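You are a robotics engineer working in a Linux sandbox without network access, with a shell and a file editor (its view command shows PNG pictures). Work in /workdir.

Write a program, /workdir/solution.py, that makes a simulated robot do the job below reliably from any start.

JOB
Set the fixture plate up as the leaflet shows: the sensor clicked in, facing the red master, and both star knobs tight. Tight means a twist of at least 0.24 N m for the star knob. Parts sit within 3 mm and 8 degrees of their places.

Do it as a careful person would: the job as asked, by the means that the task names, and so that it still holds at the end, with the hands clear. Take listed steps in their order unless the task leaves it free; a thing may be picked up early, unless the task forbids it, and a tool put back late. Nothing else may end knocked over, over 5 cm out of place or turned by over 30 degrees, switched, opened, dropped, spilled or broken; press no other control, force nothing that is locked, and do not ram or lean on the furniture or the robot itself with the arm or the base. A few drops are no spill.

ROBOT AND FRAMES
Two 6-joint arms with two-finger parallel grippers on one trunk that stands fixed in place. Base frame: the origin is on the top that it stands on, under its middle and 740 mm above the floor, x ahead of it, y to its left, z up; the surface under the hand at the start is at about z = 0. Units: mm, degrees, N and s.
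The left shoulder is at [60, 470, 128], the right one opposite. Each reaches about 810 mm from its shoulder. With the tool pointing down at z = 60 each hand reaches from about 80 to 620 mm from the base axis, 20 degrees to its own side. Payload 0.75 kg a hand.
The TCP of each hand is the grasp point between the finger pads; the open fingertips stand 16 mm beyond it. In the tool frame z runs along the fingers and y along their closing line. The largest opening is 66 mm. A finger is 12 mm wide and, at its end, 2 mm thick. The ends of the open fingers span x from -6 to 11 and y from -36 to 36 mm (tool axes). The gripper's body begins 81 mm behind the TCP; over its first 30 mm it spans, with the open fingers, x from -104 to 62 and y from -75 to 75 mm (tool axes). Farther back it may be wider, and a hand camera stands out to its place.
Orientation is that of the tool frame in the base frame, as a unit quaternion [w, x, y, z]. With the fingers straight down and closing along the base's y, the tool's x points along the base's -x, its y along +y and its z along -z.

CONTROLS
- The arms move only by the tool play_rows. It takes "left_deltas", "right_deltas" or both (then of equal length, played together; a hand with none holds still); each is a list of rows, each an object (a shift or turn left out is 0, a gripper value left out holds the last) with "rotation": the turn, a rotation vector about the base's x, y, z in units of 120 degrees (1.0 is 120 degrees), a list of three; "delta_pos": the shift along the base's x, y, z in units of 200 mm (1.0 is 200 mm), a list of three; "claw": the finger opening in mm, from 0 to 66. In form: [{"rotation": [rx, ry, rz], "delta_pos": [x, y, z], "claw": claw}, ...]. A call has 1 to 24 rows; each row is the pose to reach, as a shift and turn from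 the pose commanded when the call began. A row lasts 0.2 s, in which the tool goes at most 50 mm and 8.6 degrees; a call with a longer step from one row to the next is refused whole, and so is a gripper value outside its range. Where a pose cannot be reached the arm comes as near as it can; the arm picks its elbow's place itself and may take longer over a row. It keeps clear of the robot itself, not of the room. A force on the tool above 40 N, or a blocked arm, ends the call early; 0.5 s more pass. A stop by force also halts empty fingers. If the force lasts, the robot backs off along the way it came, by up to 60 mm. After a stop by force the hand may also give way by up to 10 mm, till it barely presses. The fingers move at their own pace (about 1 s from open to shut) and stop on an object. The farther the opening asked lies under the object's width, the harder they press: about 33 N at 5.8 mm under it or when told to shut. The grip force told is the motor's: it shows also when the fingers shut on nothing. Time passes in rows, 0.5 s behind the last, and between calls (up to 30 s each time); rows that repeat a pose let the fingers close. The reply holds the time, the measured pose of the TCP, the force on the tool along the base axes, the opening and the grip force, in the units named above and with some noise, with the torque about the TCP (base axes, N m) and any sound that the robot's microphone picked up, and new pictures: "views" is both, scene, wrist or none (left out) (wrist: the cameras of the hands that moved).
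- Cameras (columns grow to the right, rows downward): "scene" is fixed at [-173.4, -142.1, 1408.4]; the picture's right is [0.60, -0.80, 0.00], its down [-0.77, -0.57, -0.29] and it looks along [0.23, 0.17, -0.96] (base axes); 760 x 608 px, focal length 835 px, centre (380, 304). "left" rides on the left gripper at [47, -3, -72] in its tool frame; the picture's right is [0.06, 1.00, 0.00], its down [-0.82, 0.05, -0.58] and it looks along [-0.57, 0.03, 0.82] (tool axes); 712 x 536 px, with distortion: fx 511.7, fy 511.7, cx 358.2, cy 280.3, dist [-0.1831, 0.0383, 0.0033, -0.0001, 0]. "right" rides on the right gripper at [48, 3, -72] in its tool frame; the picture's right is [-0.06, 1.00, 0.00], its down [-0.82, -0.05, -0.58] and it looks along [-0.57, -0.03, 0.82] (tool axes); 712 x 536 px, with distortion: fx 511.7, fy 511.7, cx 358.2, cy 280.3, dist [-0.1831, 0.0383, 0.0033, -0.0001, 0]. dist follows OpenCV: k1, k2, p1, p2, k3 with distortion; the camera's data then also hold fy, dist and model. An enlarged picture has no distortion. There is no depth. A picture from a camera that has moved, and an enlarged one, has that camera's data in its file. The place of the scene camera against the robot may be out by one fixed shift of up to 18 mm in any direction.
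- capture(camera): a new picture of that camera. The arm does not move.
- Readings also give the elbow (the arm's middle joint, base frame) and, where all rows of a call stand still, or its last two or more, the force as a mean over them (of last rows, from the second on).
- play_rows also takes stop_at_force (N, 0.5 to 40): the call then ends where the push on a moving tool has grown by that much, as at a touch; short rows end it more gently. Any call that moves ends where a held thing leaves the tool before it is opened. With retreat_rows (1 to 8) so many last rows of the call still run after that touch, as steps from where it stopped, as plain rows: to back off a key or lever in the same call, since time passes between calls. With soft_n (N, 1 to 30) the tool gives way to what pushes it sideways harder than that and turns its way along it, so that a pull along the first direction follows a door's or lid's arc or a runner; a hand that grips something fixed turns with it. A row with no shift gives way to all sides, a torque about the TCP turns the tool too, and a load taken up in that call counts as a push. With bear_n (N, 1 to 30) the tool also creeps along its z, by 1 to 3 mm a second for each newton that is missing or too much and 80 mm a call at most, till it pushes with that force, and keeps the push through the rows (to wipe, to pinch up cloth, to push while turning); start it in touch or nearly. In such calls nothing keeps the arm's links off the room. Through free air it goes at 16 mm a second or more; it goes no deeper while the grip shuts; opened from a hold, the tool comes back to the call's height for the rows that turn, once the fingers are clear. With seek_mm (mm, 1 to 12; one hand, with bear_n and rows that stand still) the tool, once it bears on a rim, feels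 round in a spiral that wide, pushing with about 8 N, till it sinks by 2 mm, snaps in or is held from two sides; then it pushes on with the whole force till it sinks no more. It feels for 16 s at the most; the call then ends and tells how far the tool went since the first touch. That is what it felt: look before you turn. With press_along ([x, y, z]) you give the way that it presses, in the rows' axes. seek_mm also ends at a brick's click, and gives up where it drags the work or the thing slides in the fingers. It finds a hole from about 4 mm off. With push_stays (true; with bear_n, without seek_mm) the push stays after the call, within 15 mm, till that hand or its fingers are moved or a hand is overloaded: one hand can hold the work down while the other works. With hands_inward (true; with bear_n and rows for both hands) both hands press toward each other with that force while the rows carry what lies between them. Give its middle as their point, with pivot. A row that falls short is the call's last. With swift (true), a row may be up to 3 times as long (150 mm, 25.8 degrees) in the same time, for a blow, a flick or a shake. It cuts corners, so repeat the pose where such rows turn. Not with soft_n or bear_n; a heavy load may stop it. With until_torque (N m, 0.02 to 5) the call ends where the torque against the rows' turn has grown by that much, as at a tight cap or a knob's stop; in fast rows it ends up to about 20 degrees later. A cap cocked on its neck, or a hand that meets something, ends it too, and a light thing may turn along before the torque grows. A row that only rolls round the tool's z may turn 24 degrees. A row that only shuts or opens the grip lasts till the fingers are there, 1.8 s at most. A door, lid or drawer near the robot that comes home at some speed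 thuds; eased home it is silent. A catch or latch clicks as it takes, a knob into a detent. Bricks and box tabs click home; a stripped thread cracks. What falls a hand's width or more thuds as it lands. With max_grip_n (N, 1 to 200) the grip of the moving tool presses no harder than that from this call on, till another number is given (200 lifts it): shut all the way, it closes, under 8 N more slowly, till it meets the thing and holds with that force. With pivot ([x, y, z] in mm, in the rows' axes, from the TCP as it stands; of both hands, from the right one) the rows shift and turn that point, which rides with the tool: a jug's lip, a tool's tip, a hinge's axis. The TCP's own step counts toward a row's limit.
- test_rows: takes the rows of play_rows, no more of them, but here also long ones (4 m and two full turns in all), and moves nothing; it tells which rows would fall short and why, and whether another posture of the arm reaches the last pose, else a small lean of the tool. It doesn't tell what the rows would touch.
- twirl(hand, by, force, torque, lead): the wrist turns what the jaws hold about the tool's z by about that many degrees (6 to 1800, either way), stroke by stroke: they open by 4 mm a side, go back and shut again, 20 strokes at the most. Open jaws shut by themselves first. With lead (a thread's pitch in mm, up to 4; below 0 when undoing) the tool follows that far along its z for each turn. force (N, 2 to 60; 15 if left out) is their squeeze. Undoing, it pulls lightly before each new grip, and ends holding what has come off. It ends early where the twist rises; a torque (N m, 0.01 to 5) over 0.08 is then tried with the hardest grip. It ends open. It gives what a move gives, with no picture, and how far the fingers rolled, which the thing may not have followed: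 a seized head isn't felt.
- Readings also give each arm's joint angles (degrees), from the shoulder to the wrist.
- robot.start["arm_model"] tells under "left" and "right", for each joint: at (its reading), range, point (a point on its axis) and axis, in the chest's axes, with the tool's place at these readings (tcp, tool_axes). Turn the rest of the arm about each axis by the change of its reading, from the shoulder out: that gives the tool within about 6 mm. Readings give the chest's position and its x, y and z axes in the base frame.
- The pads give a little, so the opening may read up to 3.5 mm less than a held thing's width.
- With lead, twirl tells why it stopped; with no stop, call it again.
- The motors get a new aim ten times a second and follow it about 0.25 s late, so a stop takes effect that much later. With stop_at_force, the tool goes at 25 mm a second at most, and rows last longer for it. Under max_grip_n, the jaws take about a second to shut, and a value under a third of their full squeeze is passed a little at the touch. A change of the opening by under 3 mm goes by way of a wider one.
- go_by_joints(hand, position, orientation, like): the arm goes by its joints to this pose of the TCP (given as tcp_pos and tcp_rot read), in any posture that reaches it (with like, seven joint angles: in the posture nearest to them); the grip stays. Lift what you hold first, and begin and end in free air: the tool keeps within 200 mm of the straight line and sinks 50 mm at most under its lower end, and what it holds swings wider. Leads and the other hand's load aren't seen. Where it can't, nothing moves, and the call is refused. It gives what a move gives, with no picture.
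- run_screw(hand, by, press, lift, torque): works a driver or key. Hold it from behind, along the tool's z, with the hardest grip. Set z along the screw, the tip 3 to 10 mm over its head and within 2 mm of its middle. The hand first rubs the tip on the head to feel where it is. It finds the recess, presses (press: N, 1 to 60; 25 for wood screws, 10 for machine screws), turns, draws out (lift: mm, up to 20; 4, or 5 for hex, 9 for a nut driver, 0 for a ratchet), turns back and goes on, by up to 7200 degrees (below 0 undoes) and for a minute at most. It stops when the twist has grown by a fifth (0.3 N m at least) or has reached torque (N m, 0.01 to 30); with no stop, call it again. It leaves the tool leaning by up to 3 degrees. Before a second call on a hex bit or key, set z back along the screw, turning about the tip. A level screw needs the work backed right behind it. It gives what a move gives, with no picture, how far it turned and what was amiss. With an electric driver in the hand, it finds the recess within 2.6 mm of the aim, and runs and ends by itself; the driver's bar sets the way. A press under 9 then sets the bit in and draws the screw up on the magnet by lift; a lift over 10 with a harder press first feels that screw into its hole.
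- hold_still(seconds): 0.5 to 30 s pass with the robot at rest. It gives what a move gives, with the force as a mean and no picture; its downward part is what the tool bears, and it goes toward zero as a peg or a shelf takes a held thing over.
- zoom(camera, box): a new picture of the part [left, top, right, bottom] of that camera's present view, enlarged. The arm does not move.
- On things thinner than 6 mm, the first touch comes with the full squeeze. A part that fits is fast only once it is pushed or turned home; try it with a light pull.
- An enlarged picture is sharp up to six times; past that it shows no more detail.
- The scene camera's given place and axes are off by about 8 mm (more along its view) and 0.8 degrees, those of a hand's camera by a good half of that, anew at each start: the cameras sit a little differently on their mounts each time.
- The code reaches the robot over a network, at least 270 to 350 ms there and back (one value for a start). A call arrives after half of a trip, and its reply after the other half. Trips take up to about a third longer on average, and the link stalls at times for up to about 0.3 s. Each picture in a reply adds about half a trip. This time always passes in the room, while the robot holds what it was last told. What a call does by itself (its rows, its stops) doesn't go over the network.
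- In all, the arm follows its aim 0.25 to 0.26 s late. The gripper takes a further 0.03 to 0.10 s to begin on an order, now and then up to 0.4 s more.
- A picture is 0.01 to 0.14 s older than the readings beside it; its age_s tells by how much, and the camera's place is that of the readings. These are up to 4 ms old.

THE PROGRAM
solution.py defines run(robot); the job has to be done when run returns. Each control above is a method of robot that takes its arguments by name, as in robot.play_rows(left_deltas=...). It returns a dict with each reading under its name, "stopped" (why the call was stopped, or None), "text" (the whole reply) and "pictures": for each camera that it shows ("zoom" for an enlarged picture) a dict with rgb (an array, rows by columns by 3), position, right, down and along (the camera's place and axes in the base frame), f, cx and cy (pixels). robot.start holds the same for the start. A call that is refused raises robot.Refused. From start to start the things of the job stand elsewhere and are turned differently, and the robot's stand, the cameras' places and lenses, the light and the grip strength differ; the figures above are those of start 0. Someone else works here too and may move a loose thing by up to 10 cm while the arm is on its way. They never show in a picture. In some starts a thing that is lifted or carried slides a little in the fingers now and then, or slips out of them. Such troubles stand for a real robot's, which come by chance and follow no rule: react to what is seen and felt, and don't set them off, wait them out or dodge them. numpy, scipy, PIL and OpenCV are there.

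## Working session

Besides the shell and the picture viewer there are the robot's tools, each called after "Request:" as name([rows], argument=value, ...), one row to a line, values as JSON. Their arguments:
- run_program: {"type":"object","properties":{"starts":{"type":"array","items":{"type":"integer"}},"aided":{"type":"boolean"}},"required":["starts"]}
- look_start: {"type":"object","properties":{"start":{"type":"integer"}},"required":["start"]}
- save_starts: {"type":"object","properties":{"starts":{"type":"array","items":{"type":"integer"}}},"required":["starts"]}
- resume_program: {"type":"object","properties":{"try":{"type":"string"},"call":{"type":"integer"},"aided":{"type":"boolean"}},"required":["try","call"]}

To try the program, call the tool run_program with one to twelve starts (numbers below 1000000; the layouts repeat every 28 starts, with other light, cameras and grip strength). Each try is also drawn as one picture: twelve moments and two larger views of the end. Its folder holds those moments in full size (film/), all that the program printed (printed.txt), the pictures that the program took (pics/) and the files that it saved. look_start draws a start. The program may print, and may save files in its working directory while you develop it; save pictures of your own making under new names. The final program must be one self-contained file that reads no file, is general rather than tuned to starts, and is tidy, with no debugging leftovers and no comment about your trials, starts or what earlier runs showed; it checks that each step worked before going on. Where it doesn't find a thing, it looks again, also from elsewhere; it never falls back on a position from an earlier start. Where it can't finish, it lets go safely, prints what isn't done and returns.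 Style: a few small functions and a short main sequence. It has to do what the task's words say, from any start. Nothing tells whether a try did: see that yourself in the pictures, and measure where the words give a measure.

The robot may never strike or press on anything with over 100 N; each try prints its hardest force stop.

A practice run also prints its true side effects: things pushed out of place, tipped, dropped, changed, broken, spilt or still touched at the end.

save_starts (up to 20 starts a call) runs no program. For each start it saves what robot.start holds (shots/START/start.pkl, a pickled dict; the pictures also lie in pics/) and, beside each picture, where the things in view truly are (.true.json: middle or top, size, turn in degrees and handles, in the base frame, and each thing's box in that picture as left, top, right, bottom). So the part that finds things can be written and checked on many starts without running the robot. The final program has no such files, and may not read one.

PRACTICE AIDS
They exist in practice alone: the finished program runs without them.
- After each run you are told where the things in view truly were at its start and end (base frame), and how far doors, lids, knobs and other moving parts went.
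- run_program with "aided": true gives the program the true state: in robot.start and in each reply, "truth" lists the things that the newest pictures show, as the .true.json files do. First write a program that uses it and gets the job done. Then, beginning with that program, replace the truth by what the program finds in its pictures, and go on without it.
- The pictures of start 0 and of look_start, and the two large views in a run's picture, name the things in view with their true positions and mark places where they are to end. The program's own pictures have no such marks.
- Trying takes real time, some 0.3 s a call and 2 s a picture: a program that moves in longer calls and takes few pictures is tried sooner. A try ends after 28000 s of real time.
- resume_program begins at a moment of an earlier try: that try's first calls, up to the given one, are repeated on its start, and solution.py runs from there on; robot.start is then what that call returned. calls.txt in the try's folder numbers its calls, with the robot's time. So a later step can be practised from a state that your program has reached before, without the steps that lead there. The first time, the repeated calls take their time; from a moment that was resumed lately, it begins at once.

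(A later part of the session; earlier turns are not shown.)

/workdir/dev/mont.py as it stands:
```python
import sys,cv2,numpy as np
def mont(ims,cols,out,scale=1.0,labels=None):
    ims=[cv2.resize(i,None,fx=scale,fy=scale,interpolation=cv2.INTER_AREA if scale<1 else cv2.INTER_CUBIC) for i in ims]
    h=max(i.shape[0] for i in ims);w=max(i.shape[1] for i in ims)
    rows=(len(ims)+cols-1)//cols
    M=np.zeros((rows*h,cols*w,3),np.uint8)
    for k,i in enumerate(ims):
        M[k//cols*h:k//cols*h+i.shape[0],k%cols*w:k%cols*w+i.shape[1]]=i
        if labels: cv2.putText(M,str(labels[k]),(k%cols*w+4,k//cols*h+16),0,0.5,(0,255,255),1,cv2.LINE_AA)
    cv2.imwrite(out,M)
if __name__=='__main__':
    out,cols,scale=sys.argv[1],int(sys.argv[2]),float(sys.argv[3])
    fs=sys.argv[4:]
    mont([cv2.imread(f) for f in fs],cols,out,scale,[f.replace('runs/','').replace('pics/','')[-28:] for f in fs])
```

Request:
run_program(starts=[1])

```text
start 1: the program ran to its end; ended at 115 s after 75 calls; force stops 0; side effects: none; picture: runs/006_start1/film.png
truly, at the start (base frame, mm): rest pin middle [312.0, 152.0, 12.0], turned -72.0 degrees; rest pin middle [302.0, 235.0, 12.0], turned -27.0 degrees; rest pin middle [311.0, 114.0, 12.0], turned 123.0 degrees; heel post middle [176.0, 192.0, 27.0], turned -150.0 degrees; heel post middle [407.0, 317.0, 27.0], turned -117.0 degrees; orange corner locator middle [358.0, 203.0, 12.0], turned -88.0 degrees; blue corner locator middle [430.0, 171.0, 12.0], turned 92.0 degrees; blue corner locator middle [173.0, 301.0, 12.0], turned 97.0 degrees; blue corner locator middle [161.0, -57.0, 12.0], turned -136.0 degrees; sensor holder middle [250.0, 368.0, 14.0], turned 128.0 degrees; setting master middle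 [351.0, -465.0, 26.0], turned -40.0 degrees; clamp strap middle [249.0, -324.0, 6.0], turned -92.0 degrees; clamp strap middle [152.0, -265.0, 6.0], turned -50.0 degrees; part sensor middle [145.0, 99.0, 21.0], turned -124.0 degrees; star knob middle [194.0, -191.0, 13.0], turned -70.0 degrees; star knob middle [391.0, -249.0, 13.0], turned -28.0 degrees
truly, at the end (base frame, mm): rest pin middle [312.0, 152.0, 12.0], turned -72.0 degrees; rest pin middle [302.0, 235.0, 12.0], turned -27.0 degrees; rest pin middle [311.0, 114.0, 12.0], turned 123.0 degrees; heel post middle [176.0, 192.0, 27.0], turned -150.0 degrees; heel post middle [407.0, 317.0, 27.0], turned -117.0 degrees; orange corner locator middle [358.0, 203.0, 12.0], turned -88.0 degrees; blue corner locator middle [430.0, 171.0, 12.0], turned 92.0 degrees; blue corner locator middle [173.0, 301.0, 12.0], turned 97.0 degrees; blue corner locator middle [161.0, -57.0, 12.0], turned -136.0 degrees; sensor holder middle [250.0, 368.0, 14.0], turned 128.0 degrees; setting master middle [351.0, -465.0, 26.0], turned -40.0 degrees; clamp strap middle [249.0, -324.0, 6.0], turned -92.0 degrees; clamp strap middle [152.0, -265.0, 6.0], turned -50.0 degrees; part sensor middle [145.0, 99.0, 21.0], turned -124.0 degrees; star knob middle [194.0, -191.0, 13.0], turned -70.0 degrees; star knob middle [391.0, -249.0, 13.0], turned -28.0 degrees
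.2 165.3] err [-3.  -1.5  1.5] [-0.71 -0.78  0.25] F [-3.7, -5.3, -2.8] w 66.0 0.1 
right t 49.7 cmd [300.  -43.6 165.3] err [-3.  -3.   1.6] [-1.54 -0.57  0.49] F [-3.6, -6.4, -1.8] w 66.0 0.1 
right t 54.0 cmd [258.6 -85.  165.3] err [ 0.2 -0.8 -4. ] [-0.57 -0.11 -0.23] F [1.6, 4.1, 0.0] w 66.0 0.0 
right t 58.3 cmd [ 300 -600  300] err [-2.6 -1.   5.6] [ 0.86 -0.39 -0.17] F [-2.3, 2.2, -2.7] w 66.0 0.1 
left t 62.7 cmd [231.7 -85.  230. ] err [ 6.5 64.1  3.1] [ 0.34 -0.34  1.95] F [-1.9, 3.6, -1.3] w 65.9 0.1 
left t 65.1 cmd [258.6 -85.  165.3] err [ 3.9 60.  -8.6] [1.6  0.11 2.06] F [4.5, -12.0, 2.6] w 65.9 0.0 
left t 67.4 cmd [277.8 -85.  119.2] err [ 3.2 62.4 -1.3] [ 1.03 -0.11  2.06] F [0.8, -4.7, 1.3] w 65.9 0.0 
left t 70.0 cmd [264.2 -64.3 165.3] err [ 6.6 61.9 -6.6] [0.89 0.24 2.34] F [4.7, -8.9, 1.1] w 65.9 0.1 
left t 72.7 cmd [279.3 -49.2 165.3] err [ 4.8 61.3 -6.9] [1.03 0.86 1.85] F [5.5, -9.8, 2.9] w 65.9 0.1 
left t 75.4 cmd [300.  -43.6 165.3] err [ 2.8 63.   4.4] [0.08 1.22 1.94] F [-4.3, 8.5, -3.9] w 65.9 0.1 
left t 77.7 cmd [300.  -16.7 230. ] err [ 6.8 61.1 -8.6] [1.3  1.78 1.94] F [0.4, 0.6, -3.2] w 65.9 0.0 
left t 80.8 cmd [329.3 -55.7 165.3] err [ 3.4 62.1  4. ] [0.66 1.39 2.13] F [-6.0, 10.4, -3.8] w 65.9 0.1 
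left t 82.9 cmd [340.8 -77.8 165.3] err [-0.7 74.4  2.7] [ 1.16  1.26 19.18] F [-2.6, 5.3, -2.6] w 65.9 0.1 
left t 86.9 cmd [300.  -62.8 119.2] err [ 0.9 74.2 -6.8] [ 1.22  1.38 18.71] F [6.5, -9.6, 0.7] w 65.9 0.1 
left t 89.4 cmd [297.4 -82.4 171.3] err [  1.2  82.3 -15.2] [-2.07 -4.89  3.37] F [-2.3, 5.7, -0.3] w 65.9 0.0 
left t 92.2 cmd [246.  -31.  149.8] err [ -0.8  82.1 -20.1] [-2.48 -3.22  3.84] F [2.3, -6.4, 1.3] w 65.9 0.1 
left t 94.7 cmd [245.1 -81.4 160.6] err [ -1.5  83.2 -14.4] [-3.4  -4.78  2.16] F [-2.6, 8.3, -2.1] w 65.9 0.1 
left t 97.3 cmd [296.4 -30.1 160.6] err [  2.7  82.3 -22. ] [-1.03 -3.    5.19] F [5.4, -6.3, 0.9] w 65.9 0.0 
left t 101.2 cmd [ 264.2 -105.7  165.3] err [  1.9  84.5 -14.1] [ 4.47 -4.26  3.53] F [-3.1, 10.9, -4.1] w 65.9 0.0 
left t 103.5 cmd [ 279.3 -120.8  165.3] err [ -4.8  86.7 -14.8] [ 6.25 -2.35 -4.09] F [-0.2, 1.2, 1.0] w 65.9 0.0 
left t 105.2 cmd [ 300.  -126.4  165.3] err [-22.9  93.6 -14.9] [  6.56  -0.66 -30.11] F [-1.0, 1.3, 0.5] w 65.9 0.2 
left t 109.4 cmd [258.6 -85.  165.3] err [-20.9  93.5 -24.2] [  0.81  -4.87 -29.56] F [3.4, -8.4, 2.0] w 65.9 0.0 
left t 114.5 cmd [300 600 300] err [-24.   90.9 -14.9] [  0.4   -5.58 -29.74] F [-2.9, -3.0, -2.8] w 65.9 0.0
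```

```bash
cd /workdir; head -20 runs/006_start1/printed.txt; python3 - <<'EOF'
import sys;sys.path.insert(0,'dev')
from mont import *
import pickle
L=pickle.load(open('runs/006_start1/log.pkl','rb'))
print(L[0][2].keys(),L[0][2]['text'])
mont([r['pictures'][h]['rgb'][:,:,::-1] for t,h,r in L[:12]],4,'tmp/a.png',0.68,list(range(12)))
EOF
```

```text
left t 2.8 cmd [300 600 300] err [-1.5  1.9  2.9] [-0.77 -0.25  0.04] F [-2.7, -2.1, -4.3] w 65.9 0.0 
right t 4.7 cmd [231.7 -85.  230. ] err [ 3.3  1.3 -3.9] [-0.57  0.23  0.  ] F [3.9, 7.6, 2.7] w 66.0 0.0 
right t 7.0 cmd [258.6 -85.  165.3] err [1.5 1.2 6.5] [ 0.57 -0.46 -0.23] F [0.5, 0.3, 2.1] w 66.0 0.0 
right t 9.3 cmd [277.8 -85.  119.2] err [-1.3 -1.   6.6] [ 0.69 -0.57 -0.23] F [-0.4, 0.3, 1.8] w 66.0 0.0 
right t 12.0 cmd [ 264.2 -105.7  165.3] err [-1.1 -0.8 -2.5] [-0.43  0.72 -0.34] F [2.8, 4.7, -0.2] w 66.0 0.1 
right t 14.7 cmd [ 279.3 -120.8  165.3] err [-2.4  0.6 -2.6] [-0.33  1.26  0.  ] F [3.0, 4.0, 0.6] w 66.0 0.1 
right t 17.3 cmd [ 300.  -126.4  165.3] err [-3.  -2.8  2.2] [-0.16  1.46 -0.16] F [-1.5, -3.3, -1.2] w 66.0 0.1 
right t 19.6 cmd [ 300.  -153.3  230. ] err [-1.2 -2.2 -4.4] [-1.13  2.27 -0.16] F [-0.4, 1.0, -3.2] w 66.0 0.1 
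right t 22.8 cmd [ 329.3 -114.3  165.3] err [-2.2 -2.8  2.7] [-1.23  2.12 -0.28] F [-3.7, -4.7, -2.0] w 66.0 0.1 
right t 25.6 cmd [340.8 -92.2 165.3] err [-2.6 -2.7  1. ] [-1.71  1.53 -0.44] F [-3.3, -5.0, -2.4] w 66.0 0.1 
right t 29.7 cmd [ 300.  -107.2  119.2] err [-1.1 -3.  -3.5] [-0.81  1.94  0.16] F [4.2, 5.5, -0.1] w 66.0 0.0 
right t 32.8 cmd [297.4 -87.6 171.3] err [-1.1 -2.6  1.7] [0.4  0.6  0.23] F [-3.4, -7.4, -2.0] w 66.0 0.1 
right t 35.4 cmd [ 246.  -139.   149.8] err [-0.5 -1.7 -0. ] [-0.12  1.13  0.26] F [3.4, 4.3, 0.9] w 66.0 0.0 
right t 37.8 cmd [ 296.4 -139.9  160.6] err [-3.7 -3.5  2. ] [ 0.28  0.64 -0.12] F [-2.5, -3.8, -0.3] w 66.0 0.0 
right t 40.5 cmd [245.1 -88.6 160.6] err [-3.6 -4.1  1.9] [0.57 0.55 0.54] F [-2.1, -5.9, -1.2] w 66.0 0.0 
right t 44.4 cmd [264.2 -64.3 165.3] err [-2.2 -1.8 -0. ] [-1.12 -0.65  0.34] F [-0.7, -3.0, -1.5] w 66.0 0.2 
right t 47.0 cmd [279.3 -49.2 165.3] err [-3.  -1.5  1.5] [-0.71 -0.78  0.25] F [-3.7, -5.3, -2.8] w 66.0 0.1 
right t 49.7 cmd [300.  -43.6 165.3] err [-3.  -3.   1.6] [-1.54 -0.57  0.49] F [-3.6, -6.4, -1.8] w 66.0 0.1 
right t 54.0 cmd [258.6 -85.  165.3] err [ 0.2 -0.8 -4. ] [-0.57 -0.11 -0.23] F [1.6, 4.1, 0.0] w 66.0 0.0 
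right t 58.3 cmd [ 300 -600  300] err [-2.6 -1.   5.6] [ 0.86 -0.39 -0.17] F [-2.3, 2.2, -2.7] w 66.0 0.1 
dict_keys(['stopped', 'text', 'taken', 'pictures']) taken
```

View /workdir/tmp/a.png

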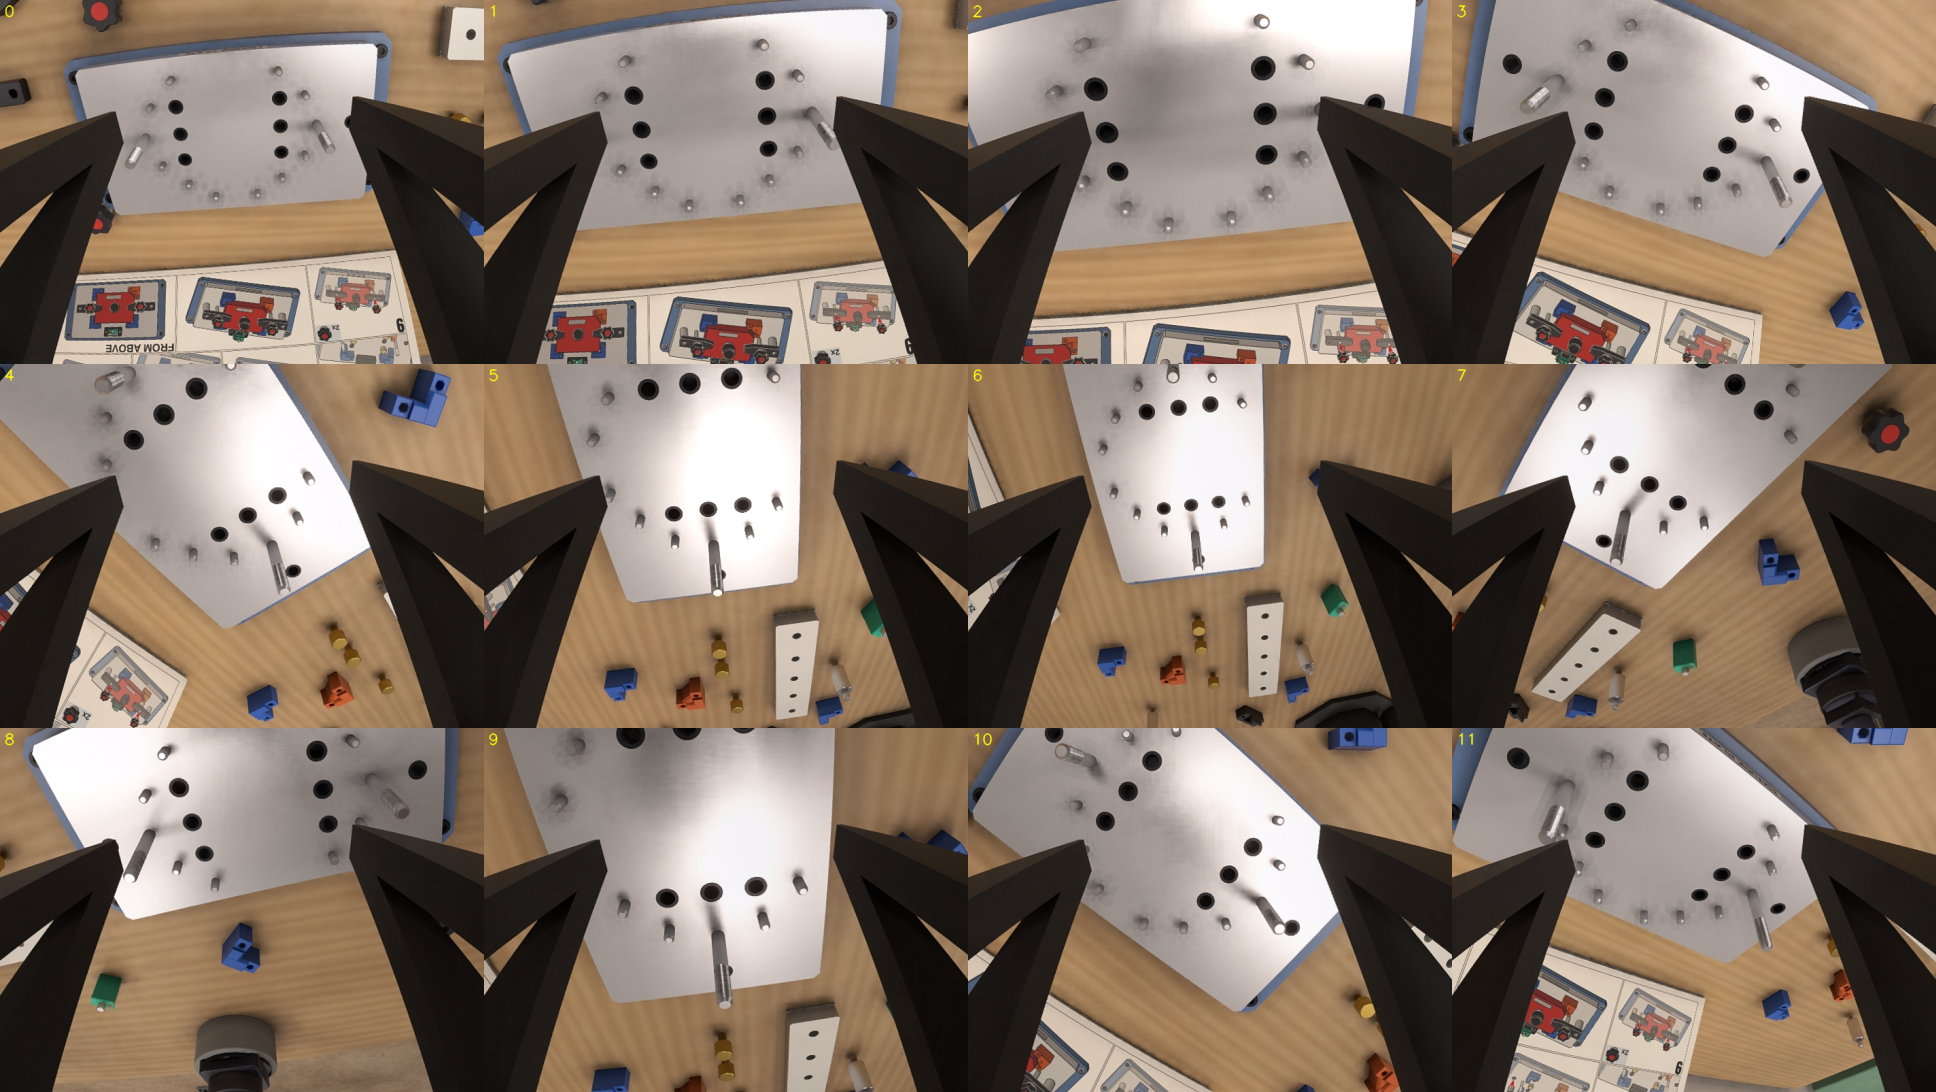

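```bash
cd /workdir; cat > dev/kin0.py <<'EOF'
import numpy as np
from scipy.spatial.transform import Rotation as Rot
class Kin:
    def __init__(s,start,name):
        m=start['arm_model'][name];k=[0,1,3,4,5,6]
        s.at=np.array(m['at'])[k];s.rng=np.array(m['range'])[k]
        s.pt=np.array(m['point'])[k]+start['chest position'];s.ax=np.array(m['axis'])[k];s.ax/=np.linalg.norm(s.ax,axis=1)[:,None]
        s.p0=np.array(m['tcp'])+start['chest position'];s.R0=Rot.from_matrix(np.array(m['tool_axes']).T).as_matrix()
    def fk(s,q):
        R=np.eye(3);t=np.zeros(3);A=[];P=[]
        for i in range(6):
            A.append(R@s.ax[i]);P.append(R@s.pt[i]+t)
            Ri=Rot.from_rotvec(s.ax[i]*np.radians(q[i]-s.at[i])).as_matrix()
            t=R@(s.pt[i]-Ri@s.pt[i])+t;R=R@Ri
        return R@s.p0+t,R@s.R0,np.array(A),np.array(P)
    def ik(s,p,R,q):
        q=np.array(q,float)
        for it in range(50):
            pp,RR,A,P=s.fk(q)
            e=np.r_[p-pp,Rot.from_matrix(R@RR.T).as_rotvec()*200]
            if np.abs(e).max()<1e-4:break
            J=np.vstack([np.cross(A,pp-P).T,A.T*200])
            q+=np.degrees(np.clip(np.linalg.solve(J.T@J+1e-1*np.eye(6),J.T@e),-.3,.3))
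        return q
EOF
python3 - <<'EOF'
import sys;sys.path.insert(0,'dev')
from kin0 import *
import pickle
np.set_printoptions(precision=2,suppress=True,linewidth=150)
for s in (0,1,29,11):
  d=pickle.load(open(f'shots/{s}/start.pkl','rb'))
  for h in('left','right'):
    k=Kin(d,h)
    p,R,A,P=k.fk(np.zeros(6))
    print(s,h,'zero tcp',p,'P',P[1:].round(1).tolist(),'A',A.round(3).tolist(),'R',R.round(3).tolist(), 'rd',k.p0-d[h+'_tcp_pos'])
EOF
```

```text
0 left zero tcp [119.44 470.01 927.7 ] P [[60.0, 470.0, 127.9], [119.6, 470.0, 427.9], [119.5, 470.0, 627.9], [119.5, 470.0, 727.9], [119.5, 470.0, 832.7]] A [[0.0, 0.0, -1.0], [0.0, 1.0, 0.0], [0.0, 1.0, -0.0], [0.0, 0.0, -1.0], [0.0, 1.0, -0.0], [0.0, -0.0, -1.0]] R [[1.0, 0.001, -0.001], [-0.001, 1.0, 0.0], [0.001, -0.0, 1.0]] rd [ 0.1  0.1 -0.1]
0 right zero tcp [ 119.39 -469.93  927.79] P [[60.0, -470.0, 127.9], [119.5, -470.0, 428.0], [119.5, -470.0, 627.9], [119.5, -470.0, 728.0], [119.5, -469.9, 832.8]] A [[0.0, 0.0, 1.0], [0.0, 1.0, 0.0], [0.0, 1.0, -0.0], [-0.0, 0.0, 1.0], [0.0, 1.0, -0.0], [0.0, 0.0, 1.0]] R [[1.0, -0.001, -0.001], [0.001, 1.0, 0.0], [0.001, -0.0, 1.0]] rd [-0.1 -0.1 -0.1]
1 left zero tcp [119.35 470.24 927.96] P [[60.0, 470.2, 128.2], [119.5, 470.2, 428.2], [119.4, 470.2, 628.3], [119.5, 470.2, 728.2], [119.4, 470.2, 832.9]] A [[0.0, 0.0, -1.0], [-0.0, 1.0, 0.0], [-0.0, 1.0, -0.0], [0.0, -0.0, -1.0], [0.0, 1.0, -0.0], [0.0, -0.0, -1.0]] R [[1.0, 0.001, -0.001], [-0.001, 1.0, 0.0], [0.001, -0.0, 1.0]] rd [-0.1  0.   0.2]
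1 right zero tcp [ 119.45 -469.79  928.08] P [[60.0, -469.8, 128.2], [119.5, -469.8, 428.3], [119.6, -469.8, 628.3], [119.5, -469.9, 728.3], [119.5, -469.9, 833.1]] A [[0.0, 0.0, 1.0], [0.0, 1.0, 0.0], [0.0, 1.0, -0.0], [-0.0, -0.0, 1.0], [0.0, 1.0, 0.0], [-0.0, -0.0, 1.0]] R [[1.0, -0.001, -0.001], [0.001, 1.0, -0.0], [0.001, 0.0, 1.0]] rd [0.1 0.3 0.4]
29 left zero tcp [119.59 469.97 927.6 ] P [[60.1, 470.0, 127.9], [119.7, 470.0, 427.9], [119.6, 469.9, 627.9], [119.6, 470.0, 727.9], [119.6, 470.0, 832.6]] A [[0.0, 0.0, -1.0], [0.0, 1.0, 0.0], [0.0, 1.0, 0.0], [-0.0, -0.0, -1.0], [0.0, 1.0, 0.0], [-0.0, 0.0, -1.0]] R [[1.0, 0.001, -0.001], [-0.001, 1.0, -0.0], [0.001, 0.0, 1.0]] rd [-0.2 -0.1 -0.1]
29 right zero tcp [ 119.51 -469.95  927.64] P [[60.1, -470.0, 127.9], [119.6, -470.0, 427.9], [119.6, -470.0, 627.9], [119.6, -470.0, 727.9], [119.7, -470.0, 832.6]] A [[0.0, 0.0, 1.0], [-0.0, 1.0, 0.0], [-0.0, 1.0, 0.0], [0.0, -0.0, 1.0], [0.0, 1.0, 0.0], [-0.0, -0.0, 1.0]] R [[1.0, -0.001, -0.001], [0.001, 1.0, -0.0], [0.001, 0.0, 1.0]] rd [ 0.1  0.1 -0.2]
11 left zero tcp [119.2  470.22 927.87] P [[59.7, 470.2, 128.1], [119.3, 470.2, 428.2], [119.3, 470.2, 628.2], [119.3, 470.2, 728.2], [119.3, 470.2, 832.9]] A [[0.0, 0.0, -1.0], [0.0, 1.0, 0.0], [0.0, 1.0, -0.0], [-0.0, 0.0, -1.0], [0.0, 1.0, -0.0], [0.0, -0.0, -1.0]] R [[1.0, 0.001, -0.001], [-0.001, 1.0, 0.0], [0.001, -0.0, 1.0]] rd [-0.3  0.1  0. ]
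11 right zero tcp [ 119.17 -469.75  927.87] P [[59.7, -469.8, 128.1], [119.3, -469.8, 428.1], [119.2, -469.8, 628.1], [119.2, -469.8, 728.2], [119.2, -469.8, 832.9]] A [[0.0, 0.0, 1.0], [0.0, 1.0, 0.0], [0.0, 1.0, -0.0], [-0.0, 0.0, 1.0], [0.0, 1.0, -0.0], [-0.0, 0.0, 1.0]] R [[1.0, -0.001, -0.001], [0.001, 1.0, 0.0], [0.001, -0.0, 1.0]] rd [-0.3  0.3  0.3]
```

```bash
cd /workdir; cat > dev/base1.py <<'EOF'
import numpy as np, pickle, time
from scipy.spatial.transform import Rotation as Rot
np.set_printoptions(precision=2,suppress=True,linewidth=170)
DOWN=np.diag([-1.,1,-1])
def Rz(d): return Rot.from_euler('z',d,degrees=True).as_matrix()
def Ry(d): return Rot.from_euler('y',d,degrees=True).as_matrix()
def Rx(d): return Rot.from_euler('x',d,degrees=True).as_matrix()
SH={'left':np.array([60,470,128.]),'right':np.array([60,-470,128.])}
LO=np.array([-175,-104,2,-175,-105,-175.]);HI=np.array([175,70,178,175,126,175.])
def fk(h,q,full=False):
    R1=Rz(q[0]);R2=R1@Ry(q[1]);R3=R2@Ry(q[2]);R4=R3@Rz(q[3]);R5=R4@Ry(q[4]);R=R5@Rz(q[5])
    e=SH[h]+R2@[59.55,0,300];w=e+R3@[0,0,300.];p=w+R@[0,0,199.8]
    if full: return p,R,np.array([[0,0,1],R1[:,1],R2[:,1],R3[:,2],R4[:,1],R5[:,2]]),np.array([SH[h],SH[h],e,w,w,w])
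    return p,R
def ik(h,p,R):
    w=p-R[:,2]*199.8-SH[h];a=np.degrees(np.arctan2(w[1],w[0]));r=np.hypot(w[0],w[1]);d=np.hypot(r,w[2])
    L1=np.hypot(59.55,300);o=np.degrees(np.arctan2(59.55,300))
    c=(d*d-L1*L1-300**2)/(2*L1*300)
    if abs(c)>1: return None
    b=np.arccos(c);q2=np.degrees(np.arctan2(r,w[2])-np.arctan2(300*np.sin(b),L1+300*np.cos(b)))-o;q3=np.degrees(b)+o
    M=(Rz(a)@Ry(q2+q3)).T@R
    q5=np.degrees(np.arccos(M[2,2]));q4=np.degrees(np.arctan2(M[1,2],M[0,2]));q6=np.degrees(np.arctan2(M[2,1],-M[2,0]))
    return np.array([a,q2,q3,q4,q5,q6])
def ok(q): return q is not None and (q>LO+3).all() and (q<HI-3).all() and q[2]>22
LOG=[]
class Arm:
    def __init__(s,robot,name):
        s.robot=robot;s.name=name;s.take(robot.start);s.cp=s.p.copy();s.cR=s.R.copy();s.quiet=True
    def take(s,r):
        s.r=r;s.p=np.array(r[s.name+'_tcp_pos']);q=r[s.name+'_tcp_rot'];s.R=Rot.from_quat([*q[1:],q[0]]).as_matrix()
    def go(s,p,R=None,claw=None,step=45,hold=0,tag=None,**kw):
        R=s.cR if R is None else R;p=np.array(p,float)
        q0,q1=ik(s.name,s.cp,s.cR),ik(s.name,p,R)
        if not ok(q1): print('unreachable',s.name,p,q1);return None
        for n in range(1,200):
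            P=[fk(s.name,q0+(q1-q0)*i/n) for i in range(n+1)]
            if all(np.linalg.norm(a[0]-b[0])<step and Rot.from_matrix(a[1]@b[1].T).magnitude()<np.radians(8.3) for a,b in zip(P,P[1:])):break
        P=P[1:]+P[-1:]*hold
        while P:
            k=min(len(P),20);part,P=P[:k],P[k:]
            rows=[{'delta_pos':list((a-s.cp)/200),'rotation':list(Rot.from_matrix(b@s.cR.T).as_rotvec(degrees=True)/120)} for a,b in part]
            if claw is not None:
                for r in rows:r['claw']=claw
            r=s.robot.play_rows(**{s.name+'_deltas':rows},**({} if P else kw))
            s.take(r);s.cp,s.cR=part[-1]
        LOG.append(dict(tag=tag,h=s.name,r=r,cp=s.cp,cR=s.cR))
        e=Rot.from_matrix(s.R@R.T).as_rotvec(degrees=True)
        if not s.quiet or r['stopped']: print(s.name,'t',r['clock'],'cmd',np.round(p,1),'err',np.round(s.p-s.cp,1),np.round(e,2),'F',r[s.name+'_contact_force'],'w',r[s.name+'_width'],r[s.name+'_grasp_force'],r['stopped'] or '')
        return r
    def zoom(s,box,tag=None):
        r=s.robot.zoom(camera=s.name,box=box);LOG.append(dict(tag=tag,h=s.name,r=r,zoom=True));return r
    def view(s,T,yaw,dist,tilt=0,roll=0,tag='plate',up=0.22):
        Rm=Rz(yaw)@Ry(tilt)@Rx(roll)@DOWN
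        cam=np.array([47,0,-72.]);al=np.array([-.574,0,.818])
        al=al+np.array([.82,0,.58])*up;al/=np.linalg.norm(al)
        return s.go(np.array(T)-Rm@(cam+al*dist),Rm,hold=2,views='wrist',tag=tag)
def save(name='log.pkl'):
    pickle.dump(LOG,open(name,'wb'))
EOF
python3 - <<'EOF'
import sys;sys.path.insert(0,'dev')
from base1 import *
import json,cv2
d=pickle.load(open('shots/1/start.pkl','rb'))
for h in('left','right'):
    q=d[h+'_tcp_rot'];print(ik(h,np.array(d[h+'_tcp_pos']),Rot.from_quat([*q[1:],q[0]]).as_matrix()),d[h+'_joint angles'])
# plate centres via blue rim in start pictures
for s in range(20):
    d=pickle.load(open(f'shots/{s}/start.pkl','rb'));c=d['pictures']['scene']
    hsv=cv2.cvtColor(c['rgb'],cv2.COLOR_RGB2HSV)
    g=np.mgrid[150:450:2,-400:300:2].reshape(2,-1).T;P=np.c_[g,np.full(len(g),20)]-c['position']
    u=P@c['right']/(P@c['along'])*c['f']+c['cx'];v=P@c['down']/(P@c['along'])*c['f']+c['cy']
    top=cv2.remap(c['rgb'],u.reshape(150,350).astype('f4'),v.reshape(150,350).astype('f4'),1)[::-1,::-1]
    cv2.imwrite(f'tmp/top{s:02d}.png',top[:,:,::-1])
EOF
python3 dev/mont.py tmp/a.png 4 1 tmp/top*.png
```

```text
[-39.91   4.76  80.68   0.    95.45 -39.68] [40.0, 4.8, 0.0, 80.7, 0.0, 95.5, 39.8]
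[ 52.77  23.95  48.24   0.04 108.71  52.44] [52.8, 24.0, 0.0, 48.1, 0.1, 108.8, 52.5]
```

View /workdir/tmp/a.png

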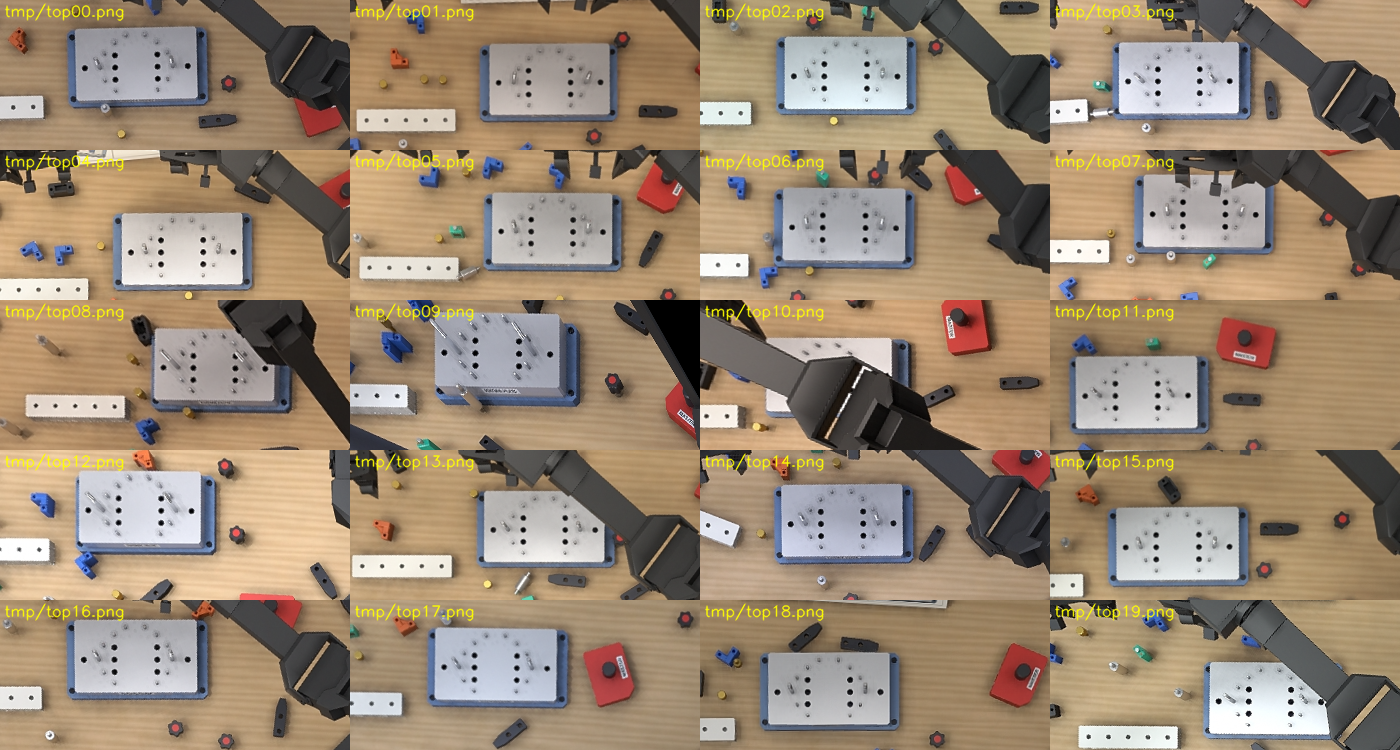

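```bash
cd /workdir; cat dev/base1.py > solution.py; cat >> solution.py <<'EOF'
def run(robot):
    L,R=Arm(robot,'left'),Arm(robot,'right')
    y0=robot.start['left_tcp_pos'][1]
    C=np.array([315,25,25.]) if abs(y0-289.7)<15 else np.array([260,120,25.])
    rng=np.random.default_rng(0)
    L.go([300,600,250],Rz(20)@DOWN)
    for A,sg in((R,1),(L,-1)):
        n=0
        while n<30:
            yaw,dist,tilt,roll=rng.uniform(-90,200)*sg,rng.uniform(170,300),rng.normal()*12,rng.normal()*12
            T=C+rng.normal(size=3)*[15,25,0]
            Rm=Rz(yaw)@Ry(tilt)@Rx(roll)@DOWN
            al=np.array([-.574,0,.818])+np.array([.82,0,.58])*.22;al/=np.linalg.norm(al)
            p=T-Rm@(np.array([47,0,-72.])+al*dist)
            if p[2]<115 or p[0]>350 or not ok(ik(A.name,p,Rm)):continue
            A.view(T,yaw,dist,tilt,roll);n+=1
            if n%5==0:
                for d in ([0,0,-8],[0,0,8]):
                    A.go(A.cp+d,hold=2,views='wrist',tag='plate')
        A.go([300,-600*sg,250],Rz(-20*sg)@DOWN)
    save()
EOF
```

```text
(no output)
```

Request:
run_program(starts=[0,11])

```text
start 0: the program ran to its end; ended at 275 s after 95 calls; force stops 0; side effects: none; picture: runs/007_start0/film.png
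truly, at the start (base frame, mm): rest pin middle [171.0, 34.0, 12.0], turned 150.0 degrees; rest pin middle [300.0, 328.0, 12.0], turned -37.0 degrees; rest pin middle [421.0, 122.0, 12.0], turned 123.0 degrees; heel post middle [144.0, 332.0, 27.0], turned -8.0 degrees; heel post middle [217.0, 62.0, 27.0], turned 45.0 degrees; orange corner locator middle [365.0, 232.0, 12.0], turned -130.0 degrees; blue corner locator middle [437.0, -42.0, 12.0], turned -150.0 degrees; blue corner locator middle [403.0, 315.0, 12.0], turned 99.0 degrees; blue corner locator middle [470.0, 85.0, 12.0], turned -4.0 degrees; sensor holder middle [219.0, 493.0, 14.0], turned 94.0 degrees; setting master middle [224.0, -361.0, 26.0], turned 18.0 degrees; clamp strap middle [197.0, -159.0, 6.0], turned -86.0 degrees; clamp strap middle [92.0, -111.0, 6.0], turned -46.0 degrees; part sensor middle [252.0, 429.0, 21.0], turned -165.0 degrees; star knob middle [267.0, -183.0, 13.0], turned 6.0 degrees; star knob middle [480.0, -255.0, 13.0], turned 180.0 degrees
truly, at the end (base frame, mm): rest pin middle [171.0, 34.0, 12.0], turned 150.0 degrees; rest pin middle [300.0, 328.0, 12.0], turned -37.0 degrees; rest pin middle [421.0, 122.0, 12.0], turned 123.0 degrees; heel post middle [144.0, 332.0, 27.0], turned -8.0 degrees; heel post middle [217.0, 62.0, 27.0], turned 45.0 degrees; orange corner locator middle [365.0, 232.0, 12.0], turned -130.0 degrees; blue corner locator middle [437.0, -42.0, 12.0], turned -150.0 degrees; blue corner locator middle [403.0, 315.0, 12.0], turned 99.0 degrees; blue corner locator middle [470.0, 85.0, 12.0], turned -4.0 degrees; sensor holder middle [219.0, 493.0, 14.0], turned 94.0 degrees; setting master middle [224.0, -361.0, 26.0], turned 18.0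 degrees; clamp strap middle [197.0, -159.0, 6.0], turned -86.0 degrees; clamp strap middle [92.0, -111.0, 6.0], turned -46.0 degrees; part sensor middle [252.0, 429.0, 21.0], turned -165.0 degrees; star knob middle [267.0, -183.0, 13.0], turned 6.0 degrees; star knob middle [480.0, -255.0, 13.0], turned 180.0 degrees

start 11: the program ran to its end; ended at 299 s after 99 calls; force stops 0; side effects: none; picture: runs/007_start11/film.png
truly, at the start (base frame, mm): rest pin middle [78.0, 236.0, 12.0], turned -87.0 degrees; rest pin middle [128.0, 79.0, 12.0], turned -177.0 degrees; rest pin middle [335.0, 586.0, 12.0], turned 24.0 degrees; heel post middle [68.0, 296.0, 27.0], turned 121.0 degrees; heel post middle [249.0, 476.0, 27.0], turned -29.0 degrees; orange corner locator middle [52.0, 97.0, 12.0], turned 98.0 degrees; blue corner locator middle [352.0, 209.0, 12.0], turned 125.0 degrees; blue corner locator middle [272.0, 413.0, 12.0], turned -34.0 degrees; blue corner locator middle [136.0, 207.0, 12.0], turned 142.0 degrees; sensor holder middle [350.0, 319.0, 14.0], turned 35.0 degrees; setting master middle [360.0, -116.0, 26.0], turned -103.0 degrees; clamp strap middle [129.0, -21.0, 6.0], turned 134.0 degrees; clamp strap middle [248.0, -108.0, 6.0], turned 87.0 degrees; part sensor middle [357.0, 69.0, 21.0], turned 96.0 degrees; star knob middle [150.0, -131.0, 13.0], turned -23.0 degrees; star knob middle [22.0, -202.0, 13.0], turned -158.0 degrees
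truly, at the end (base frame, mm): rest pin middle [78.0, 236.0, 12.0], turned -87.0 degrees; rest pin middle [128.0, 79.0, 12.0], turned -177.0 degrees; rest pin middle [335.0, 586.0, 12.0], turned 24.0 degrees; heel post middle [68.0, 296.0, 27.0], turned 121.0 degrees; heel post middle [249.0, 476.0, 27.0], turned -29.0 degrees; orange corner locator middle [52.0, 97.0, 12.0], turned 98.0 degrees; blue corner locator middle [352.0, 209.0, 12.0], turned 125.0 degrees; blue corner locator middle [272.0, 413.0, 12.0], turned -34.0 degrees; blue corner locator middle [136.0, 207.0, 12.0], turned 142.0 degrees; sensor holder middle [350.0, 319.0, 14.0], turned 35.0 degrees; setting master middle [360.0, -116.0, 26.0], turned -103.0 degrees; clamp strap middle [129.0, -21.0, 6.0], turned 134.0 degrees; clamp strap middle [248.0, -108.0, 6.0], turned 87.0 degrees; part sensor middle [357.0, 69.0, 21.0], turned 96.0 degrees; star knob middle [150.0, -131.0, 13.0], turned -23.0 degrees; star knob middle [22.0, -202.0, 13.0], turned -158.0 degrees
```

```bash
cd /workdir; cat > dev/cal1.py <<'EOF'
import sys;sys.path.insert(0,'dev')
from base1 import *
import cv2,itertools
from scipy.ndimage import map_coordinates
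from scipy.optimize import least_squares
HOLES=np.array([[0,102,0],[24,42,0],[0,42,0],[-24,42,0],[24,-42,0],[0,-42,0],[-24,-42,0],[0,-102,0.]])
def K(c): return np.array([[c['f'],0,c['cx']],[0,c['f'],c['cy']],[0,0,1.]])
def camR(c): return Rot.from_matrix(np.array([c['right'],c['down'],c['along']]).T).as_matrix()
def undist(c,uv): return cv2.undistortPointsIter(np.array(uv,float).reshape(-1,1,2),K(c),np.array(c.get('dist',np.zeros(5))),None,None,(3,30,1e-9)).reshape(-1,2)
def blobs(c):
    g=cv2.cvtColor(c['rgb'],cv2.COLOR_RGB2GRAY).astype('f4')
    bg=cv2.morphologyEx(g,cv2.MORPH_CLOSE,cv2.getStructuringElement(cv2.MORPH_ELLIPSE,(61,61)))
    m=((g<0.45*bg)&(bg>70)).astype('u1')
    out=[]
    for k in cv2.findContours(m,cv2.RETR_EXTERNAL,cv2.CHAIN_APPROX_NONE)[0]:
        if len(k)<25 or len(k)>200:continue
        (x,y),(a,b),an=cv2.fitEllipse(k)
        if abs(cv2.contourArea(k)/(np.pi*a*b/4)-1)>.05 or a<.5*b:continue
        t=np.linspace(0,2*np.pi,48,endpoint=False);R=cv2.getRotationMatrix2D((0,0),-an,1)[:,:2]
        P=(R@np.array([a/2*np.cos(t),b/2*np.sin(t)])).T;N=P/np.linalg.norm(P,axis=1)[:,None];P=P+[x,y]
        s=np.linspace(-3,4,29);S=P[:,None]+N[:,None]*s[None,:,None]
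        if S.min()<0 or S[...,0].max()>711 or S[...,1].max()>535:continue
        v=map_coordinates(g,[S[...,1],S[...,0]],order=1)
        lo,hi=v[:,:3].mean(1),v[:,-3:].mean(1)
        if (hi<1.6*lo).any():continue
        e=s[-1]-((v-lo[:,None])/(hi-lo)[:,None]).sum(1)*.25+.125
        out.append(undist(c,P+N*e[:,None]+.5))
    return out
def onplane(pos,R,n,z):
    d=np.c_[n,np.ones(len(n))]@R.T;return pos+d*((z-pos[2])/d[:,2])[:,None]
def match(c,C):
    B=blobs(c);R=camR(c)
    if len(B)<4:return None
    P=onplane(c['position'],R,np.array([b.mean(0) for b in B]),C[2])[:,:2]-C[:2]
    z=P[:,0]+1j*P[:,1];h=HOLES[:,0]+1j*HOLES[:,1];best=(0,)
    for i,j in itertools.permutations(range(len(B)),2):
        for k,l in itertools.combinations(range(8),2):
            s=(h[k]-h[l])/(z[i]-z[j])
            if abs(s-1)>.25:continue
            t=h[k]-s*z[i]
            if abs(t)>45:continue
            D=np.abs((s*z+t)[:,None]-h);m=D.min(1)<6
            sc=(1-D.min(1)[m]/12).sum()
            if sc>best[0]:best=(sc,m,D.argmin(1))
    if best[0]<4:return None
    return [(k,b) for k,b,m in zip(best[2],B,best[1]) if m]
def pose(c,M,C,rad=6.5,holes=HOLES):
    R0=camR(c)
    def res(x):
        R=Rot.from_rotvec(x[3:6]).as_matrix()@R0
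        return np.concatenate([np.linalg.norm(onplane(c['position']+x[:3],R,b,C[2])-C-holes[k],axis=1)-x[6] for k,b in M])
    r=least_squares(res,np.r_[np.zeros(6),rad],x_scale=[1,1,1,.005,.005,.005,1],loss='soft_l1',f_scale=.1)
    return r.x,np.sqrt(np.mean(r.fun**2))
if __name__=='__main__':
  for run,C in(('007_start0',np.array([315,25,25.])),('007_start11',np.array([260,120,25.]))):
    out=[]
    for e in pickle.load(open(f'runs/{run}/log.pkl','rb')):
        if e['tag']!='plate':continue
        c=e['r']['pictures'][e['h']];M=match(c,C)
        if not M:continue
        x,rms=pose(c,M,C)
        c={k:v for k,v in c.items() if k!='rgb'};e['r']={k:v for k,v in e['r'].items() if k!='pictures'}
        out.append((e,c,M,x))
        if len(out)%6==0:print(e['h'],len(M),x[:3],np.degrees(x[3:6]),x[6].round(2),rms.round(3))
    print(len(out));pickle.dump((C,out),open(f'tmp/{run}.pkl','wb'))
EOF
python3 dev/cal1.py
```

```text
Traceback (most recent call last):
  File "/workdir/dev/cal1.py", line 59, in <module>
    c=e['r']['pictures'][e['h']];M=match(c,C)
                                   ~~~~~^^^^^
  File "/workdir/dev/cal1.py", line 32, in match
    B=blobs(c);R=camR(c)
  File "/workdir/dev/cal1.py", line 18, in blobs
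    if abs(cv2.contourArea(k)/(np.pi*a*b/4)-1)>.05 or a<.5*b:continue
           ~~~~~~~~~~~~~~~~~~^^~~~~~~~~~~~~
ZeroDivisionError: float division by zero
```

```bash
cd /workdir; sed -i 's/if abs(cv2.contourArea(k)/if a<3 or abs(cv2.contourArea(k)/' dev/cal1.py; python3 dev/cal1.py
```

```text
right 8 [ 19.26  20.94 -13.07] [-0.31 -1.04  3.06] 6.07 0.053
right 6 [ 19.08  21.93 -14.81] [ 0.49 -0.92  2.69] 5.95 0.073
right 8 [ 22.24  24.1  -11.06] [-0.62 -0.92  3.1 ] 5.88 0.153
right 6 [ 19.96  22.41 -14.1 ] [ 0.03 -1.1   3.01] 6.08 0.06
right 6 [ 13.21  35.23 -10.8 ] [-1.3  -1.03  2.94] 6.06 0.045
right 5 [ 21.03  23.23 -12.6 ] [-0.28 -0.66  2.96] 6.11 0.029
left 5 [ -1.26  13.78 -16.56] [-1.1  -5.24  1.4 ] 6.02 0.053
left 6 [  1.37  11.97 -11.66] [-2.02 -3.95  0.77] 6.06 0.221
left 6 [-0.88 14.86 -7.69] [-4.   -4.7  -1.48] 6.09 0.028
left 8 [ 1.22 16.63 -7.29] [-3.04 -5.01  1.14] 5.89 0.074
left 7 [  2.8   17.89 -10.31] [-1.8  -5.38  1.54] 6.01 0.132
left 5 [ 1.55 15.65 -5.34] [-3.43 -4.28  0.51] 6.07 0.041
left 6 [  2.42   8.47 -10.49] [-1.1  -3.39  1.36] 5.78 0.21
80
right 6 [ 0.24 26.7  -9.31] [ 0.3  -2.39  0.43] 6.07 0.05
right 7 [  4.76  31.89 -10.5 ] [ 0.38 -2.2   0.38] 5.87 0.104
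right 6 [ 1.05 26.74 -9.41] [ 0.29 -2.38  0.45] 5.88 0.138
right 8 [ 12.05  28.05 -10.91] [ 0.15 -1.92  0.3 ] 5.94 0.055
right 5 [ 0.75 26.71 -9.71] [ 0.5  -2.33  1.15] 5.88 0.154
right 7 [ 9.29 30.86 -9.45] [ 0.29 -2.02  0.68] 5.8 0.084
left 7 [ 9.62 17.3   5.  ] [ 1.21 -5.32  2.14] 5.89 0.065
left 6 [ 3.29 11.81 -5.98] [ 1.88 -4.32  2.18] 6.0 0.041
left 8 [10.76 19.74  1.61] [ 3.55 -4.7   2.49] 5.87 0.116
left 7 [ 5.42 17.82  0.03] [ 2.96 -5.17  2.7 ] 5.81 0.093
65
```

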